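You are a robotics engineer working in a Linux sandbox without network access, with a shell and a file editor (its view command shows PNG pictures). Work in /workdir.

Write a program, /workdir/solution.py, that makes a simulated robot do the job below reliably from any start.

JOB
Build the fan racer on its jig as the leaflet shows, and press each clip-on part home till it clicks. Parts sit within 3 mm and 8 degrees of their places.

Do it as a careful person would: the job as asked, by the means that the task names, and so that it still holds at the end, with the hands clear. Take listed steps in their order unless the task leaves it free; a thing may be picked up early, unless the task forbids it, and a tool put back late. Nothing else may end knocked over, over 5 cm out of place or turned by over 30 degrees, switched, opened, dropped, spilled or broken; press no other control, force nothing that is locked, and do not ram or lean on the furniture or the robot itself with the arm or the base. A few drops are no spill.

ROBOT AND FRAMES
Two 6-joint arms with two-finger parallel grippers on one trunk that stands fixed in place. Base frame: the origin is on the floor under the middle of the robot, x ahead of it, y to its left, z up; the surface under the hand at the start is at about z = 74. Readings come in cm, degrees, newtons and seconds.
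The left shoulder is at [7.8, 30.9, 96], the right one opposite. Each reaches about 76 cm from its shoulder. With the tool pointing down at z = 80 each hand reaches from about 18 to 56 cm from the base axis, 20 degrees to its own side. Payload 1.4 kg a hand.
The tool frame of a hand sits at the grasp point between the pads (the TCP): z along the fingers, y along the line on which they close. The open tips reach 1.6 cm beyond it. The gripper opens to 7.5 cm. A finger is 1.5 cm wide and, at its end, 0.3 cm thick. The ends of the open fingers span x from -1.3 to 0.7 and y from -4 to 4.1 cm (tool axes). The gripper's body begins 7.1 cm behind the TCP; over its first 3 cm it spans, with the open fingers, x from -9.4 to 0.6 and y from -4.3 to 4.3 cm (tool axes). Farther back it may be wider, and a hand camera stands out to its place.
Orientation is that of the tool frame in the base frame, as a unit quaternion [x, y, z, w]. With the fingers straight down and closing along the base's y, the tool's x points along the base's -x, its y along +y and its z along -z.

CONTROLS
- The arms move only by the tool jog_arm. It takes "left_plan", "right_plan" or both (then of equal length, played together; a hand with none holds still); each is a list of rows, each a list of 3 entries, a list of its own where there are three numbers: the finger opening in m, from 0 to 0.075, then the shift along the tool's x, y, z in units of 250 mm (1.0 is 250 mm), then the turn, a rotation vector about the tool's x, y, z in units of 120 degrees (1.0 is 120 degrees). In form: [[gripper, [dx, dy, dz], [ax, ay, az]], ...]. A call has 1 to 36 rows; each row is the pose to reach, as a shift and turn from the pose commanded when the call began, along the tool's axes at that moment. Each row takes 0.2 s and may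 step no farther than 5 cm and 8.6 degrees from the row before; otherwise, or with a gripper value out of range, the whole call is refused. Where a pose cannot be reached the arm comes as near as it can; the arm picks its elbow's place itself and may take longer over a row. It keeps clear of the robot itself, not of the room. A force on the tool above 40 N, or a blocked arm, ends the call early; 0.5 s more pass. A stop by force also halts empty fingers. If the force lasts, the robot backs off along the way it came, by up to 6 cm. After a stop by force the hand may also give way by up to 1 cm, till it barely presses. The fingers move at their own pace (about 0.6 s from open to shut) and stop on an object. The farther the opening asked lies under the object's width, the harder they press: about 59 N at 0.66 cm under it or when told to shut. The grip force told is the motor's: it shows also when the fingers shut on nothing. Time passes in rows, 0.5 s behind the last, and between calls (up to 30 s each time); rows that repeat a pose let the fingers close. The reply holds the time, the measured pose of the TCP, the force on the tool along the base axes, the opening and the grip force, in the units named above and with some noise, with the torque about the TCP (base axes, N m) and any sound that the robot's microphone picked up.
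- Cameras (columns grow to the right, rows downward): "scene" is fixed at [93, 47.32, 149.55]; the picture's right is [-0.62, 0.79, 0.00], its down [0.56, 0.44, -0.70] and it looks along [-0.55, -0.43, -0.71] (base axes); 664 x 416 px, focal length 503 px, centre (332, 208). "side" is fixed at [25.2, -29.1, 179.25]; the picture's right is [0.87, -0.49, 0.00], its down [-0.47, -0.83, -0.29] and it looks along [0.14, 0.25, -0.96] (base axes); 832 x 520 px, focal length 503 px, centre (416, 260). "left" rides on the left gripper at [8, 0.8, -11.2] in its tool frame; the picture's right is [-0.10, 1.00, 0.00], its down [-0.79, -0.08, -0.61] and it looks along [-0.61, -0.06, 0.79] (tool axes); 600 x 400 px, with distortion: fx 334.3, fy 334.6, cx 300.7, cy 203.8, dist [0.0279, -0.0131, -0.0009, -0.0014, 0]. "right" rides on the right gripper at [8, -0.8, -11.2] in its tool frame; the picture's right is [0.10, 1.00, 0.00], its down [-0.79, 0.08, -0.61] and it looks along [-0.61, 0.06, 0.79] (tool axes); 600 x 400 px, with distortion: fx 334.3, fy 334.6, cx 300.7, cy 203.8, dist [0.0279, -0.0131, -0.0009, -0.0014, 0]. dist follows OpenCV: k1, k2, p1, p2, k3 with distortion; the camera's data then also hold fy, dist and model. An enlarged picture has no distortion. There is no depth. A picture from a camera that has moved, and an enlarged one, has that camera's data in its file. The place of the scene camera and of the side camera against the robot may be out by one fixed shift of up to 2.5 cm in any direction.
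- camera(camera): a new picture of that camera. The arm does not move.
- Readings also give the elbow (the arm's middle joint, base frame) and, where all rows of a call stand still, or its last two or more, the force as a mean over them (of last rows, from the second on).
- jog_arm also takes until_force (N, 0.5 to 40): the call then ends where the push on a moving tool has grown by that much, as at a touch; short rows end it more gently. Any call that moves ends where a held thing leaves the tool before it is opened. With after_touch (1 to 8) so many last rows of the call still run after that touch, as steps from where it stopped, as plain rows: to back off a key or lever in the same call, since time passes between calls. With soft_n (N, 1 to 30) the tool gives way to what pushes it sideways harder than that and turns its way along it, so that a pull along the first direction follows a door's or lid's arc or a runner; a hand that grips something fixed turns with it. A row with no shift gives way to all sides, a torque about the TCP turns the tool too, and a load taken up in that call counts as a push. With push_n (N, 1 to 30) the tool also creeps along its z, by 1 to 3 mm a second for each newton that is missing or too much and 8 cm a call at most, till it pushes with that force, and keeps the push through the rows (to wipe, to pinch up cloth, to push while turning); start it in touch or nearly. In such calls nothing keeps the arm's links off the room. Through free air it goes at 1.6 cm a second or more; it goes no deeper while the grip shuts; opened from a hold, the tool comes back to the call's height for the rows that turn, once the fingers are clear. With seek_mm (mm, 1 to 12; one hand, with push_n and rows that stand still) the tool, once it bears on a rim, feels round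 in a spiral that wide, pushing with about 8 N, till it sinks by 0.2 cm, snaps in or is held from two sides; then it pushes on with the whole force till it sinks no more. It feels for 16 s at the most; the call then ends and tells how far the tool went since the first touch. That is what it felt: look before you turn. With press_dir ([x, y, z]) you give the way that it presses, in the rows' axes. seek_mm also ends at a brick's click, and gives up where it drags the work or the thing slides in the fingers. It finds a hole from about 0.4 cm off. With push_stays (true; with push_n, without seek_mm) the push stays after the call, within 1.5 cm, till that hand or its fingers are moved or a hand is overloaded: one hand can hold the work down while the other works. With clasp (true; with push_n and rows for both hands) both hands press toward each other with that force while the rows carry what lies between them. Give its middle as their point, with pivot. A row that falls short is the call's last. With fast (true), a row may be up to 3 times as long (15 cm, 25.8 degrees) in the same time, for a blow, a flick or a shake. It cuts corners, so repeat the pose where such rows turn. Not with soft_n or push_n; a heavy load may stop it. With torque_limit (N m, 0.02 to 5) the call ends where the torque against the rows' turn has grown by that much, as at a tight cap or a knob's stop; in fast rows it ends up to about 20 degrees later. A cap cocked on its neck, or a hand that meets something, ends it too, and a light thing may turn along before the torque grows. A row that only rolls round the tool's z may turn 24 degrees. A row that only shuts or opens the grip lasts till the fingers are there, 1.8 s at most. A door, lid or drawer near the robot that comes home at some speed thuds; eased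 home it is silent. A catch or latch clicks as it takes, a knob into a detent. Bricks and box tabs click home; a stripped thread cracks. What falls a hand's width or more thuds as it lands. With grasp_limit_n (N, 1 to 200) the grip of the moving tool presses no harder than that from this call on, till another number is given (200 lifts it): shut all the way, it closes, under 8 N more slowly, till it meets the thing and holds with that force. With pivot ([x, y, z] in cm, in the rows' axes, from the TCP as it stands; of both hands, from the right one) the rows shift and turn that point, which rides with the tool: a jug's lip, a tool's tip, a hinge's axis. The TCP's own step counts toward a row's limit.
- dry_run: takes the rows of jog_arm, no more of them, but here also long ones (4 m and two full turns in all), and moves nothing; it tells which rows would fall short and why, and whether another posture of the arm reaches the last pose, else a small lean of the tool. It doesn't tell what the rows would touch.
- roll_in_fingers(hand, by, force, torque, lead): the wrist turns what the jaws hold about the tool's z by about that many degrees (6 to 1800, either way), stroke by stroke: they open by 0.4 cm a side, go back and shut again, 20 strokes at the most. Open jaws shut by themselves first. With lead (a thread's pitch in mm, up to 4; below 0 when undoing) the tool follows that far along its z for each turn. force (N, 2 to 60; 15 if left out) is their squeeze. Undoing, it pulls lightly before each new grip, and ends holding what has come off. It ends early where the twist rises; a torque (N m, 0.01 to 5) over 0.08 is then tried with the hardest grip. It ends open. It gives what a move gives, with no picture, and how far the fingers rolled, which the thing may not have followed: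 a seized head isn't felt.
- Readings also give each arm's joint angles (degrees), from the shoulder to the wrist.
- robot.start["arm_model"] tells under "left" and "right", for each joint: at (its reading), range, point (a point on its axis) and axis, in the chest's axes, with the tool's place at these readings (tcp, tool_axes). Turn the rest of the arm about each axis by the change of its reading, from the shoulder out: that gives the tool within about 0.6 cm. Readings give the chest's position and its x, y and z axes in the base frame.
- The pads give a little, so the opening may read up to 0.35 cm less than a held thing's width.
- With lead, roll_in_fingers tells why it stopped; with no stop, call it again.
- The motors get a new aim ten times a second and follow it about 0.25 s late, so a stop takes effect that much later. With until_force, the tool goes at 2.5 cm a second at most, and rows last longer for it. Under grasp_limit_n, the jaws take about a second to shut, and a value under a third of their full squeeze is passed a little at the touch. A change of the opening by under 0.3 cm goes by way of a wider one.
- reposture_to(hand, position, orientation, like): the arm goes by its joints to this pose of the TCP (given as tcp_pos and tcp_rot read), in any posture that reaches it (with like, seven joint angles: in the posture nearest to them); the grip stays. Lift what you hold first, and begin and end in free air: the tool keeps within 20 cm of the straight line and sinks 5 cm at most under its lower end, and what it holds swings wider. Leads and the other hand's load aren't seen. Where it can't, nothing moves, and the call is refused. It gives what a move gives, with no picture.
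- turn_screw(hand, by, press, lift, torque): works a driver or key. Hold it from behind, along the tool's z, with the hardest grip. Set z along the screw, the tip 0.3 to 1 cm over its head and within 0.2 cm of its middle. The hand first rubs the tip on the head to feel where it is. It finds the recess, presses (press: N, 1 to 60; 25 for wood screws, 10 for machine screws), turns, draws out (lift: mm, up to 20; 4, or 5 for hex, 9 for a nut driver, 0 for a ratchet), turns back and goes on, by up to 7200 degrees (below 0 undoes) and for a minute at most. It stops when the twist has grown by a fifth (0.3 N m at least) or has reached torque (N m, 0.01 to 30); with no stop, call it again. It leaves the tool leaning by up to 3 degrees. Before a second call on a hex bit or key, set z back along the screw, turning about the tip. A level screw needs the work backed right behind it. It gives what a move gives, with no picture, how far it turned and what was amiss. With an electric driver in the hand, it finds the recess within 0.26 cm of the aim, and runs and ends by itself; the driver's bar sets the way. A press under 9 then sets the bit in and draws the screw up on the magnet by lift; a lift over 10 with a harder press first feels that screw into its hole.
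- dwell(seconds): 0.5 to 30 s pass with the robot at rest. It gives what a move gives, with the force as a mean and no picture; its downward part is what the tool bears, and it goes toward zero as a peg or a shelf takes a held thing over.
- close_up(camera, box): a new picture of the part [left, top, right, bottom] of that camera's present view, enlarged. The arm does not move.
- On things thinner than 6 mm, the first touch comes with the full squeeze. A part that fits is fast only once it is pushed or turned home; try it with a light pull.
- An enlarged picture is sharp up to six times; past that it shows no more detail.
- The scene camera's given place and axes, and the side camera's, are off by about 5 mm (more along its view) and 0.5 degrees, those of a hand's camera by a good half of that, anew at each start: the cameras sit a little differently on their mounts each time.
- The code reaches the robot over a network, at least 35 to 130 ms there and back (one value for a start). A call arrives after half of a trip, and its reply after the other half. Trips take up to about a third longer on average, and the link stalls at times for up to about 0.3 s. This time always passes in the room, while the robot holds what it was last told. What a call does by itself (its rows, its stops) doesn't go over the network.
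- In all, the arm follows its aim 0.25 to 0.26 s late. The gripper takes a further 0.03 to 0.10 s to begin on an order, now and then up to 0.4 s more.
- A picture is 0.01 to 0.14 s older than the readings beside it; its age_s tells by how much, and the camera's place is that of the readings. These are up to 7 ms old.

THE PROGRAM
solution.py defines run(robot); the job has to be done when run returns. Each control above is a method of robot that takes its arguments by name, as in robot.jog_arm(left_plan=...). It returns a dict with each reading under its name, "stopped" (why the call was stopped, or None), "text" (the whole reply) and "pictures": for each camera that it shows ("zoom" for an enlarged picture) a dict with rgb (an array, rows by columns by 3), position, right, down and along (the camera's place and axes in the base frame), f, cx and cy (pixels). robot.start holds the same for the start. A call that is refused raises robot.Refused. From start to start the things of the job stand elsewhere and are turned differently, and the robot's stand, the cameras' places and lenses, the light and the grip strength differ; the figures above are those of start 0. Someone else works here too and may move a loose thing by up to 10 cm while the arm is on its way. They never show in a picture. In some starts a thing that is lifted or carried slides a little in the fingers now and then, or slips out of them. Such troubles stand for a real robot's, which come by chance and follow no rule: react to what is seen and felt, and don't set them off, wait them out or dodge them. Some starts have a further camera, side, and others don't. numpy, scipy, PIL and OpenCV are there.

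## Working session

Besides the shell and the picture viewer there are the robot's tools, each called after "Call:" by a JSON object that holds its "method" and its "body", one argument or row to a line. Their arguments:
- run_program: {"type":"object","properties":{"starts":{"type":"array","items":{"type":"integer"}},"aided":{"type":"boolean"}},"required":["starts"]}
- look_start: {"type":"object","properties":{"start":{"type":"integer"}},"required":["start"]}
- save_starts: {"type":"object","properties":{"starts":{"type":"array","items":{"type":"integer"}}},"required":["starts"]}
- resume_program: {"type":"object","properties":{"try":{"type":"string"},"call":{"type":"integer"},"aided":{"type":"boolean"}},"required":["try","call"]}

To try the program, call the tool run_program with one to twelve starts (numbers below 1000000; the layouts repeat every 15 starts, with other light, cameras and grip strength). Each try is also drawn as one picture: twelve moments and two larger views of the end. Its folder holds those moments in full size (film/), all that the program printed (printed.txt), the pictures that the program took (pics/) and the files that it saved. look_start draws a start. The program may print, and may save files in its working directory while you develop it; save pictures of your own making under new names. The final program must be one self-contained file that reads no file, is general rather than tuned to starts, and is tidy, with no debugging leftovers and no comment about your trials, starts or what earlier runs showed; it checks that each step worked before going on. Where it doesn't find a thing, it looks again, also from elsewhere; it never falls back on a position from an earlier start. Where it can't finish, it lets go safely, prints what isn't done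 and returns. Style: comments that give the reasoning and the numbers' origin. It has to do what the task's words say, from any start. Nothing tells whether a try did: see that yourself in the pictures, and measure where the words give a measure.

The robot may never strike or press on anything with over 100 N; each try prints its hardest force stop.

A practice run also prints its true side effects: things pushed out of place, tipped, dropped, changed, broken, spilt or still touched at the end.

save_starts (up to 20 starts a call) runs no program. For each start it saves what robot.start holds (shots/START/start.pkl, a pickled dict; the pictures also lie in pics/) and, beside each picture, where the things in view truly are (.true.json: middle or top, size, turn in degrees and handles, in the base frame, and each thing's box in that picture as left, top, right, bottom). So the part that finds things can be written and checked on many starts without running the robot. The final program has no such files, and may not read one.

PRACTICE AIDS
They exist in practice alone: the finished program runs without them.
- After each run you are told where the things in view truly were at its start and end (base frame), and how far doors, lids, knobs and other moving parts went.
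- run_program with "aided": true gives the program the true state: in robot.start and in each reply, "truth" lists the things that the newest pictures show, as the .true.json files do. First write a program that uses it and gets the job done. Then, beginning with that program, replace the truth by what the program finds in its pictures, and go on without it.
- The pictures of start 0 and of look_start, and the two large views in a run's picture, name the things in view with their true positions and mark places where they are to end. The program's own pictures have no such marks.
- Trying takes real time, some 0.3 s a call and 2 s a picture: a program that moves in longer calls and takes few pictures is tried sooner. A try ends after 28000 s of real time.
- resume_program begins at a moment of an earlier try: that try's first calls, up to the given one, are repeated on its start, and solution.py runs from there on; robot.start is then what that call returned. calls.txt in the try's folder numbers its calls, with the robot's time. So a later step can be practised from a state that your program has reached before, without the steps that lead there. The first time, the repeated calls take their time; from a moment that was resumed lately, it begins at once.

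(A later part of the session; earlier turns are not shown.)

```bash
cd /workdir && ls -la . src dev runs && cat src/a_geo.py
```

```text
.:
total 44
drwxr-xr-x  8 agent agent 4096 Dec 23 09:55 .
drwxr-xr-x 22 root  root  4096 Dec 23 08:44 ..
drwxr-xr-x  2 agent agent 4096 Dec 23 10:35 dev
drwxr-xr-x  2 agent agent 4096 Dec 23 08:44 pics
drwxr-xr-x 16 agent agent 4096 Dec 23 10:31 runs
drwxr-xr-x 17 agent agent 4096 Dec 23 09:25 shots
-rw-r--r--  1 agent agent 7814 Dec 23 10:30 solution.py
drwxr-xr-x  2 agent agent 4096 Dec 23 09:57 src
drwxr-xr-x  3 agent agent 4096 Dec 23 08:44 start0

dev:
total 41148
drwxr-xr-x 2 agent agent    4096 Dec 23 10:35 .
drwxr-xr-x 8 agent agent    4096 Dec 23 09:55 ..
-rw-r--r-- 1 agent agent    1816 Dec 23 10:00 P.json
-rw-r--r-- 1 agent agent    3298 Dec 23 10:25 Q.json
-rw-r--r-- 1 agent agent     261 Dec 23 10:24 Q_battery.json
-rw-r--r-- 1 agent agent     231 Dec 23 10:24 Q_bumper.json
-rw-r--r-- 1 agent agent     127 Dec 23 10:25 Q_clamp.json
-rw-r--r-- 1 agent agent     385 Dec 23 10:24 Q_fin.json
-rw-r--r-- 1 agent agent     358 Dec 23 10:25 Q_guard.json
-rw-r--r-- 1 agent agent     100 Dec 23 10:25 Q_jumper.json
-rw-r--r-- 1 agent agent     123 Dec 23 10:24 Q_keeper.json
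-rw-r--r-- 1 agent agent     285 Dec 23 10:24 Q_lamp.json
-rw-r--r-- 1 agent agent     273 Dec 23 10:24 Q_motor.json
-rw-r--r-- 1 agent agent     858 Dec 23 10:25 Q_propeller.json
-rw-r--r-- 1 agent agent     673 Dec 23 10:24 Q_pylon.json
-rw-r--r-- 1 agent agent     125 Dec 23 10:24 Q_strap.json
-rw-r--r-- 1 agent agent     131 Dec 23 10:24 Q_wheels.json
-rw-r--r-- 1 agent agent    3954 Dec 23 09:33 base.py
-rw-r--r-- 1 agent agent  218972 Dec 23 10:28 cam_005.pkl
-rw-r--r-- 1 agent agent   87296 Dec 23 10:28 cam_006_start8.pkl
-rw-r--r-- 1 agent agent   77591 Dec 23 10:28 cam_007_start10.pkl
-rw-r--r-- 1 agent agent   77604 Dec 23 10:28 cam_007_start2.pkl
-rw-r--r-- 1 agent agent   68395 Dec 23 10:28 cam_008.pkl
-rw-r--r-- 1 agent agent    1015 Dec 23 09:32 camerr.py
-rw-r--r-- 1 agent agent     915 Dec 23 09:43 dv.py
-rw-r--r-- 1 agent agent    1228 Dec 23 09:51 e1.py
-rw-r--r-- 1 agent agent    2163 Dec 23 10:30 e2.py
-rw-r--r-- 1 agent agent  650308 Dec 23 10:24 fit_battery.png
-rw-r--r-- 1 agent agent  488863 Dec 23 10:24 fit_bumper.png
-rw-r--r-- 1 agent agent 1486922 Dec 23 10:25 fit_clamp.png
-rw-r--r-- 1 agent agent  748252 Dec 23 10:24 fit_fin.png
-rw-r--r-- 1 agent agent 1349936 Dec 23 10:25 fit_guard.png
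-rw-r--r-- 1 agent agent  681635 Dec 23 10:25 fit_jumper.png
-rw-r--r-- 1 agent agent  947327 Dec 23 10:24 fit_keeper.png
-rw-r--r-- 1 agent agent  973481 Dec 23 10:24 fit_lamp.png
-rw-r--r-- 1 agent agent 1347488 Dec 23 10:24 fit_motor.png
-rw-r--r-- 1 agent agent 1347325 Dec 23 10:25 fit_propeller.png
-rw-r--r-- 1 agent agent 1512471 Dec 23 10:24 fit_pylon.png
-rw-r--r-- 1 agent agent  452083 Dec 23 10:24 fit_strap.png
-rw-r--r-- 1 agent agent 1008852 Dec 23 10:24 fit_wheels.png
-rw-r--r-- 1 agent agent     783 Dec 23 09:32 fitkin.py
-rw-r--r-- 1 agent agent    2117 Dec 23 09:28 kin.py
-rw-r--r-- 1 agent agent    1697 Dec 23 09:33 kin0.py
-rw-r--r-- 1 agent agent 2912159 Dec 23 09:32 leaf1.png
-rw-r--r-- 1 agent agent 2925876 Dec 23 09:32 leaf2.png
-rw-r--r-- 1 agent agent    3135 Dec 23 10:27 lib.py
-rw-r--r-- 1 agent agent    1085 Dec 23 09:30 mont.py
-rw-r--r-- 1 agent agent 9043847 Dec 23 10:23 paints.pkl
-rw-r--r-- 1 agent agent     838 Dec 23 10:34 plot.py
-rw-r--r-- 1 agent agent    9188 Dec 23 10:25 pm.py
-rw-r--r-- 1 agent agent    1969 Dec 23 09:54 rect.py
-rw-r--r-- 1 agent agent    2282 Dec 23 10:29 sf.py
-rw-r--r-- 1 agent agent     666 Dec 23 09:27 sheet.py
-rw-r--r-- 1 agent agent 3556598 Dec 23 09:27 sheet0.png
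-rw-r--r-- 1 agent agent 2986992 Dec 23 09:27 sheet1.png
-rw-r--r-- 1 agent agent     833 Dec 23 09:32 stitch.py
-rw-r--r-- 1 agent agent     481 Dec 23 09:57 t1.py
-rw-r--r-- 1 agent agent     686 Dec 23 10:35 t10.py
-rw-r--r-- 1 agent agent    1617 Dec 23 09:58 t2.py
-rw-r--r-- 1 agent agent    3324 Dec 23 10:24 t3.py
-rw-r--r-- 1 agent agent    1563 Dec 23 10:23 t4.py
-rw-r--r-- 1 agent agent     610 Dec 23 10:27 t5.py
-rw-r--r-- 1 agent agent     559 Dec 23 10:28 t6.py
-rw-r--r-- 1 agent agent    1811 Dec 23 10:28 t7.py
-rw-r--r-- 1 agent agent    2039 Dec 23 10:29 t8.py
-rw-r--r-- 1 agent agent     993 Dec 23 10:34 t9.py
-rw-r--r-- 1 agent agent     527 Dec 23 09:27 truths.py
-rw-r--r-- 1 agent agent  558121 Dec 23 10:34 v.png
-rw-r--r-- 1 agent agent 3488425 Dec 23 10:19 v1.png
-rw-r--r-- 1 agent agent 2901897 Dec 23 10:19 v2.png

runs:
total 64
drwxr-xr-x 16 agent agent 4096 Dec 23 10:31 .
drwxr-xr-x  8 agent agent 4096 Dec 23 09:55 ..
drwxr-xr-x  4 agent agent 4096 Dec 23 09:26 002_start0
drwxr-xr-x  4 agent agent 4096 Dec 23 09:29 003_start0
drwxr-xr-x  4 agent agent 4096 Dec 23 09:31 004_start0
drwxr-xr-x  4 agent agent 4096 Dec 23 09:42 005_start0
drwxr-xr-x  4 agent agent 4096 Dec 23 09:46 006_start13
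drwxr-xr-x  4 agent agent 4096 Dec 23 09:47 006_start8
drwxr-xr-x  4 agent agent 4096 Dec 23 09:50 007_start10
drwxr-xr-x  4 agent agent 4096 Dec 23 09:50 007_start2
drwxr-xr-x  4 agent agent 4096 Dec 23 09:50 007_start6
drwxr-xr-x  4 agent agent 4096 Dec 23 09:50 007_start8
drwxr-xr-x  4 agent agent 4096 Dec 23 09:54 008_start0
drwxr-xr-x  4 agent agent 4096 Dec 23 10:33 009_start0
drwxr-xr-x  4 agent agent 4096 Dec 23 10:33 009_start1
drwxr-xr-x  4 agent agent 4096 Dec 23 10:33 009_start2

src:
total 48
drwxr-xr-x 2 agent agent  4096 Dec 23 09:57 .
drwxr-xr-x 8 agent agent  4096 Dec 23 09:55 ..
-rw-r--r-- 1 agent agent  6229 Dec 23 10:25 a_geo.py
-rw-r--r-- 1 agent agent  9141 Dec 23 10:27 b_models.py
-rw-r--r-- 1 agent agent 19662 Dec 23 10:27 c_fit.py
import time
from itertools import product

import cv2
import numpy as np
from scipy.spatial import ConvexHull
from scipy.spatial.transform import Rotation

# ---------------------------------------------------------------------------------------------
# Geometry. Lengths are in cm, poses are 4 x 4 matrices.
# ---------------------------------------------------------------------------------------------
EX, EY, EZ = np.eye(3)
rad, deg = np.radians, np.degrees
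norm = np.linalg.norm


def unit(v):
    v = np.asarray(v, float)
    return v / np.maximum(norm(v, axis=-1, keepdims=True), 1e-12)


def rotv(v):
    """The rotation matrix of a rotation vector (radians)."""
    return cv2.Rodrigues(np.asarray(v, float))[0]


def logr(R):
    """The rotation vector of a rotation matrix."""
    return Rotation.from_matrix(R[:3, :3]).as_rotvec()


def pose(R=None, p=(0, 0, 0)):
    T = np.eye(4)
    if R is not None:
        T[:3, :3] = R
    T[:3, 3] = p
    return T


def shift(x, y, z):
    return pose(None, (x, y, z))


def turn(axis, degrees):
    return pose(rotv(unit(axis) * rad(degrees)))


def inv(T):
    return pose(T[:3, :3].T, -T[:3, :3].T @ T[:3, 3])


def apply(T, points):
    return np.asarray(points, float) @ T[:3, :3].T + T[:3, 3]


def moved(T, v):
    """T shifted by v along the outer axes."""
    return pose(T[:3, :3], T[:3, 3] + v)


def nudged(T, twist):
    """T turned about its own origin by twist[:3] and shifted by twist[3:], in the outer axes."""
    return pose(rotv(twist[:3]) @ T[:3, :3], T[:3, 3] + twist[3:])


def gap(A, B):
    """The twist that nudges B to A."""
    return np.r_[logr(A[:3, :3] @ B[:3, :3].T), A[:3, 3] - B[:3, 3]]


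def apart(A, B):
    """How far two poses differ, in cm and degrees."""
    g = gap(A, B)
    return norm(g[3:]), deg(norm(g[:3]))


def skew(v):
    return np.array([[0, -v[2], v[1]], [v[2], 0, -v[0]], [-v[1], v[0], 0]])


def aligning(a, b):
    """The least rotation that takes the direction a to the direction b."""
    c = np.cross(a, b)
    if norm(c) < 1e-9 and np.dot(a, b) < 0:
        return rotv(unit(np.cross(a, [0.31, 0.55, 0.77])) * np.pi)
    return rotv(unit(c) * np.arctan2(norm(c), np.dot(a, b)))


class Piece:
    """A convex solid of one paint: the hull of some points, grown by a rounding radius. A smooth one
    stands for a curved surface and shows no creases."""

    def __init__(self, points, paint, rounding=0.0, trust=1.0, smooth=False):
        points = np.asarray(points, float)
        hull = ConvexHull(points)
        same = np.abs(hull.equations[:, None] - hull.equations[None]).max(2) < 1e-5
        firsts, face = np.unique(same.argmax(1), return_inverse=True)
        self.normals = hull.equations[firsts, :3]
        self.levels = rounding - hull.equations[firsts, 3]
        edges = [(*np.delete(hull.simplices[i], k), face[i], face[j])
                 for i, others in enumerate(hull.neighbors) for k, j in enumerate(others)
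                 if i < j and face[i] != face[j]]
        edges = np.array(edges)
        self.ends = points[edges[:, :2]]
        self.sides = edges[:, 2:]
        self.corners = points[hull.vertices]
        self.middle = (self.corners.min(0) + self.corners.max(0)) / 2
        self.radius = norm(self.corners - self.middle, axis=1).max() + 1.8 * rounding
        self.paint, self.rounding, self.trust, self.smooth = paint, rounding, trust, smooth


def box(xs, ys, zs, paint, rounding=0.0, trust=1.0):
    spans = [(min(s) + rounding, max(s) - rounding) for s in (xs, ys, zs)]
    return Piece(list(product(*spans)), paint, rounding, trust)


def slab(half_x, half_y, corner, zs, paint, rounding=0.0, at=(0, 0), facets=3):
    """An upright block whose plan has round corners."""
    arc = rad(np.linspace(0, 90, facets + 1))
    plan = [(sx * (half_x - corner + (corner - rounding) * np.cos(a)) + at[0],
             sy * (half_y - corner + (corner - rounding) * np.sin(a)) + at[1])
            for a in arc for sx in (-1, 1) for sy in (-1, 1)]
    return Piece([(x, y, z) for x, y in plan for z in (zs[0] + rounding, zs[1] - rounding)], paint, rounding)


def lathe(profile, axis, at, paint, facets=20, trust=1.0, smooth=False):
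    """A convex solid of revolution from (height, radius) pairs along the axis with that number."""
    arc = np.arange(facets) * 2 * np.pi / facets
    fair = 2 / (1 + np.cos(np.pi / facets))     # so that the facets lie as far in as the corners lie out
    points = [(h, r * fair * np.cos(a), r * fair * np.sin(a)) for h, r in profile for a in arc]
    return Piece(np.roll(points, axis, axis=1) + at, paint, trust=trust, smooth=smooth)


def prism(outline, axis, span, paint, rounding=0.0, trust=1.0):
    """An outline in the two other axes (in their natural order), drawn out along the axis with that number."""
    return Piece([np.insert(np.array(p, float), axis, h) for p in outline for h in span], paint, rounding, trust)


def cast(origin, rays, solids):
    """What each ray meets first among solids, a list of (pieces, pose): its range, the solid's
    number (-1 for none), the piece's paint and the normal there."""
    n = len(rays)
    reach, who = np.full(n, 1e4), np.full(n, -1)
    paint, normal = np.full(n, -1), np.zeros((n, 3))
    for number, (pieces, T) in enumerate(solids):
        o, d = (origin - T[:3, 3]) @ T[:3, :3], rays @ T[:3, :3]
        to = np.array([p.middle for p in pieces]) - o
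        clear = (to ** 2).sum(1) - np.array([p.radius for p in pieces]) ** 2
        near = (d @ to.T > np.sqrt(np.maximum(clear, 0))) | (clear < 0)
        for k in np.flatnonzero(near.any(0)):
            piece, which = pieces[k], np.flatnonzero(near[:, k])
            slope = d[which] @ piece.normals.T
            t = (piece.levels - piece.normals @ o) / np.where(np.abs(slope) < 1e-9, 1e-9, slope)
            entry = np.where(slope < 0, t, -1e9)
            face, first = entry.argmax(1), entry.max(1)
            hit = (first < np.where(slope < 0, 1e9, t).min(1)) & (first > 0) & (first < reach[which])
            which = which[hit]
            reach[which], who[which], paint[which] = first[hit], number, piece.paint
            normal[which] = piece.normals[face[hit]] @ T[:3, :3].T
    return reach, who, paint, normal
```

```bash
cd /workdir && cat src/b_models.py
```

```text
# ---------------------------------------------------------------------------------------------
# Models
# ---------------------------------------------------------------------------------------------
# Each paint's usual tone in the pictures (log red/green, log blue/green, log brightness), and how much
# each of the three varies with light and shade.
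PAINTS = dict(
    MAT=((-0.23, -0.19, 4.32), (0.05, 0.04, 0.35)), WOOD=((0.17, -0.29, 4.86), (0.07, 0.09, 0.4)),
    BOARD=((0.25, -0.38, 4.1), (0.07, 0.07, 0.6)), WHITE=((0.05, -0.08, 5.05), (0.05, 0.05, 0.4)),
    LABEL=((0.08, -0.16, 5.1), (0.05, 0.05, 0.4)), COPPER=((0.54, -0.46, 4.3), (0.1, 0.1, 0.4)),
    BRASS=((0.2, -0.45, 4.5), (0.07, 0.12, 0.4)), BLACK=((0.0, -0.04, 3.7), (0.07, 0.06, 0.55)),
    BLUE=((-0.43, 0.38, 4.3), (0.12, 0.07, 0.5)), ORANGE=((0.66, -0.76, 4.3), (0.1, 0.17, 0.4)),
    RED=((1.02, -0.16, 4.0), (0.17, 0.08, 0.5)), YELLOW=((0.21, -1.18, 4.66), (0.05, 0.2, 0.35)),
    PINK=((0.49, 0.07, 5.0), (0.1, 0.05, 0.35)), STEEL=((-0.02, -0.06, 4.6), (0.09, 0.09, 0.55)),
    CHROME=((-0.2, -0.2, 4.05), (0.18, 0.1, 0.5)), PRINT=((-0.28, 0.22, 4.4), (0.26, 0.2, 0.5)),
    HIDDEN=((0.03, -0.07, 3.8), (0.07, 0.07, 0.55)), ROOM=((0.05, -0.08, 4.6), (0.25, 0.25, 0.9)))
(MAT, WOOD, BOARD, WHITE, LABEL, COPPER, BRASS, BLACK, BLUE, ORANGE, RED, YELLOW, PINK, STEEL, CHROME, PRINT,
 HIDDEN, ROOM) = range(len(PAINTS))
TONES, PLAY = np.array(list(PAINTS.values())).swapaxes(0, 1)

# All sizes below were measured by fitting these shapes to close views of the kit. A part's frame is the
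# one it has on the car: x toward the rear, z up, the origin in the middle of its underside.
BOTH = (-1, 1)
TABLE_Z, MAT_Z, PLATE_Z = 74.0, 75.2, 76.6
MAT_HALF = np.array([15.95, 36.9])
AXLES = (-9.0, 2.0)
WHEEL, MOTOR_RADIUS, GUARD_MIDDLE = 1.86, 1.38, 4.39


def peg(x, y, paint=WHITE, z=0.0, tall=0.8):
    return lathe([(z, 0.245), (z + tall - 0.18, 0.245), (z + tall, 0.12)], 2, (x, y, 0), paint, 12)


def wall(inner, out, thick, tall, axis, span, paint, lip=0.17, slope=0.23):
    """An upright wall whose inner top edge is chamfered; out is 1 or -1, tall its two heights."""
    foot, top = tall
    section = ((0, foot), (thick, foot), (thick, top), (thick - lip, top), (0, top - slope))
    return prism([(inner + out * u, z) for u, z in section], axis, span, paint)


def mat_model():
    """The mat with its label and rails on the table. The origin is the middle of its top."""
    xs, ys = np.outer(MAT_HALF, BOTH)
    pieces = [box(xs, ys, (-0.03, 0), MAT), box(xs, ys, (-1.2, -0.03), BOARD, trust=0),
              box((-15.54, -13.55), (-7.45, 7.45), (-0.02, 0.005), LABEL),
              box((-19, 70), (-75, 60), (-3, -1.2), WOOD, trust=0)]
    return pieces + [box((4.74, 12.3), (y - 0.21, y + 0.21), (0, 0.37), BOARD, trust=0.5) for y in (21.21, 23.73, 29.74, 32.28)]


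def chassis_model():
    """The chassis on its jig. The origin is the middle of the plate's top."""
    pieces = [slab(13.42, 2.41, 0.53, (-0.58, 0), WHITE, 0.04), box((-14, 14), (-2.4, 2.4), (-1.4, -0.58), BOARD, trust=0.3)]
    pieces += [peg(x, 0) for x in (4.6, 6.6, 11.5, 12.55)]
    for s in BOTH:
        pieces.append(box((s * 13.45, s * 14.02), (-1.61, 1.61), (-0.58, -0.17), BOARD, 0.03, 0.5))
        pieces += [box((x - 0.9, x + 0.9), (s * 2.44, s * 3.0), (-1.4, -0.17), BOARD, 0.03, 0.5) for x in (-3.7, 7.8)]
        pieces += [peg(-12.4, s * 0.9), peg(-4.5, s * 1.93), peg(-0.7, s * 0.7, BRASS), peg(10, s * 2.0)]
        pieces.append(box((-2.03, 4.39), (s * 0.51, s * 0.89), (-0.1, 0.005), COPPER))
        for a in AXLES:
            pieces += [peg(a + s * 0.9, 0), box((a - 0.18, a + 0.18), (s * 1.7, s * 2.31), (0, 0.44), WHITE)]
            pieces += [wall(a + t * 0.18, t, 0.48, (0, 1.2), 1, (s * 1.7, s * 2.31), WHITE, 0.23, 0.36) for t in BOTH]
        end = -4.525 + s * 2.475     # the battery's bay
        pieces.append(wall(end, s, 0.31, (0, 0.7), 1, (-1.35, 1.35), WHITE))
        pieces += [wall(t * 1.35, t, 0.31, (0, 0.7), 0, (end + s * 0.31, end - s * 0.6), WHITE) for t in BOTH]
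    return pieces


def wheels_model():
    """Its origin is the middle of the axle."""
    tyres = [lathe([(s * 2.61, WHEEL), (s * 3.47, WHEEL)], 1, (0, 0, 0), BLACK, 24) for s in BOTH]
    return tyres + [lathe([(-2.61, 0.15), (2.61, 0.15)], 1, (0, 0, 0), STEEL, 10)]


def battery_model():
    top, inside = (1.56, 1.684), (-1.29, 1.29)
    return [box((-2.43, 2.11), (-1.32, 1.32), (0, 1.68), PRINT, 0.1),
            box((-2.4, -1.11), inside, top, WHITE, 0.05), box((1.67, 2.08), inside, top, WHITE, 0.05),
            box((2, 2.114), (-1.22, 1.22), (0.1, 1.58), BLACK, trust=0),
            box((-2.434, -2.3), (-1.22, 1.22), (0.1, 1.58), CHROME, trust=0),
            *(lathe([(2.11, r), (2.44, r)], 0, (0, y, 0.84), STEEL, 8, 0.2) for y, r in ((-0.65, 0.27), (0.65, 0.37)))]


def bridge(half_x, half_y, tall, inner, under, paint):
    """A bar on two legs."""
    xs = (-half_x, half_x)
    legs = [box(xs, (s * inner, s * half_y), (0, under + 0.1), paint, 0.05) for s in BOTH]
    return [box(xs, (-half_y, half_y), (under, tall), paint, 0.05)] + legs


def keeper_model():
    legs = [box((s * 0.25, s * 1.395), (-1.4, 1.4), (0, 0.95), BLUE, 0.06) for s in BOTH]
    return [box((-1.395, 1.395), (-1.4, 1.4), (0.85, 1.49), BLUE, 0.06)] + legs


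def bumper_model():
    return [slab(1.2, 2.89, 0.82, (0, 1.25), ORANGE, 0.06)] + [peg(0, s * 1.9, ORANGE, 1.25, 0.75) for s in BOTH]


def lamp_model():
    dome = [(0.95, 0.71), (1.26, 0.7), (1.6, 0.59), (1.78, 0.33)]
    return [lathe([(0, 0.75), (0.95, 0.75)], 2, (0, 0, 0), CHROME), lathe(dome, 2, (0, 0, 0), YELLOW, smooth=True)]


def pylon_model():
    pieces = [slab(1.8, 1.29, 0.25, (0, 1.15), ORANGE, 0.06, facets=2),
              box((-1.17, 1.17), (-0.84, 0.84), (1.05, 2.7), ORANGE, 0.08), box((-2.26, 2.26), (-1.74, 1.74), (2.63, 3.0), ORANGE)]
    for s in BOTH:
        pieces += [wall(s * 1.43, s, 0.31, (3.0, 4.0), 0, (-2.26, 2.26), ORANGE),
                   wall(s * 1.95, s, 0.31, (3.0, 3.55), 1, (-1.43, 1.43), ORANGE),
                   box((-1.25, 1.25), (s * 1.74, s * 2.1), (2.75, 3.05), ORANGE, trust=0.3)]
        pieces += [wall(t * 0.93, t, 0.32, (3.05, 4.0), 1, (s * 1.74, s * 2.1), ORANGE, 0.1) for t in BOTH]
    return pieces


def motor_model():
    """Its origin is the middle of the can; the shaft points along x."""
    r, at = MOTOR_RADIUS, (0, 0, 0)
    return [lathe([(-1.885, r - 0.06), (-1.825, r), (1.825, r), (1.885, r - 0.06)], 0, at, STEEL, 24),
            lathe([(-2.16, 0.49), (2.14, 0.49)], 0, at, STEEL, 12), lathe([(2.14, 0.115), (3.3, 0.115)], 0, at, STEEL, 10)]


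def propeller_model():
    """Its z runs along the hub, from the mouth of the hole to the nose. A station of a blade is its
    radius, its two edges and their heights."""
    stations = ((0.4, 0.5, -0.4, 0.88, 0.2), (1.0, 1.04, -0.77, 0.9, 0.12), (1.6, 1.3, -0.96, 0.89, 0.12),
                (2.2, 1.35, -1.0, 0.87, 0.14), (2.8, 1.16, -0.8, 0.79, 0.2), (3.39, 0.7, -0.23, 0.65, 0.38))
    rims = np.array([[(r, y, z + skin) for y, z in ((a, za), (b, zb)) for skin in (-0.03, 0.03)] for r, a, b, za, zb in stations])
    blades = [Piece(apply(turn(EZ, angle), rims[k:k + 2].reshape(-1, 3)), PINK, smooth=True)
              for angle in (63.3, 183.3, 303.3) for k in range(len(rims) - 1)]
    return [lathe([(0, 0.6), (0.9, 0.56), (1.0, 0.45)], 2, (0, 0, 0), PINK, 14)] + blades


def guard_model():
    """The spokes lie in its rear face."""
    def ring(radii, xs, count, trust):
        fair, step = 2 / (1 + np.cos(np.pi / count)), 2 * np.pi / count
        return [prism([(fair * r * np.sin(a), GUARD_MIDDLE - fair * r * np.cos(a)) for r in radii for a in (k * step, (k + 1) * step)],
                      0, xs, BLACK, trust=trust) for k in range(count)]

    rear = (0.3, 0.59)
    spoke = np.array([(0, r, w) for r in (0.95, 3.72) for w in (-0.09, 0.09)])
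    spokes = [prism(apply(turn(EX, 60 * k), spoke)[:, 1:] + (0, GUARD_MIDDLE), 0, rear, BLACK, trust=0.3) for k in range(6)]
    rings = ring((3.71, 3.97), (-0.59, 0.59), 24, 1) + ring((2.15, 2.33), rear, 12, 0.2) + ring((0.72, 0.96), rear, 8, 0.2)
    return [box((-0.59, 0.59), (-2.41, 2.41), (0, 1.07), BLACK, 0.04)] + rings + spokes


def fin_model():
    blade = [(-0.9, 1.1), (0.9, 1.1), (2.38, 3.4), (2.38, 7.25), (0.35, 7.25), (-0.9, 4.37)]
    return [slab(1.06, 0.8, 0.32, (0, 1.15), ORANGE, 0.06, facets=2), prism(blade, 1, (-0.1, 0.1), ORANGE)]


SHAPES = dict(
    wheels=wheels_model(), keeper=keeper_model(), battery=battery_model(), bumper=bumper_model(), lamp=lamp_model(),
    jumper=[slab(0.7, 1.3, 0.35, (0, 1.97), RED, 0.1)], strap=bridge(0.8, 2.41, 2.15, 1.46, 1.8, BLACK),
    pylon=pylon_model(), motor=motor_model(), clamp=bridge(0.9, 2.1, 2.97, 1.76, 2.67, BLUE),
    propeller=propeller_model(), guard=guard_model(), fin=fin_model())
MAT_SHAPE, CHASSIS_SHAPE = mat_model(), chassis_model()
MAT_LINES = np.array([[(x, -36, 0), (x, 36, 0)] for x in range(-15, 16, 5)] + [[(-15, y, 0), (15, y, 0)] for y in range(-35, 36, 5)], float)
CHASSIS_ON_MAT = shift(4.52, 0.02, PLATE_Z - MAT_Z) @ turn(EZ, -90)
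```

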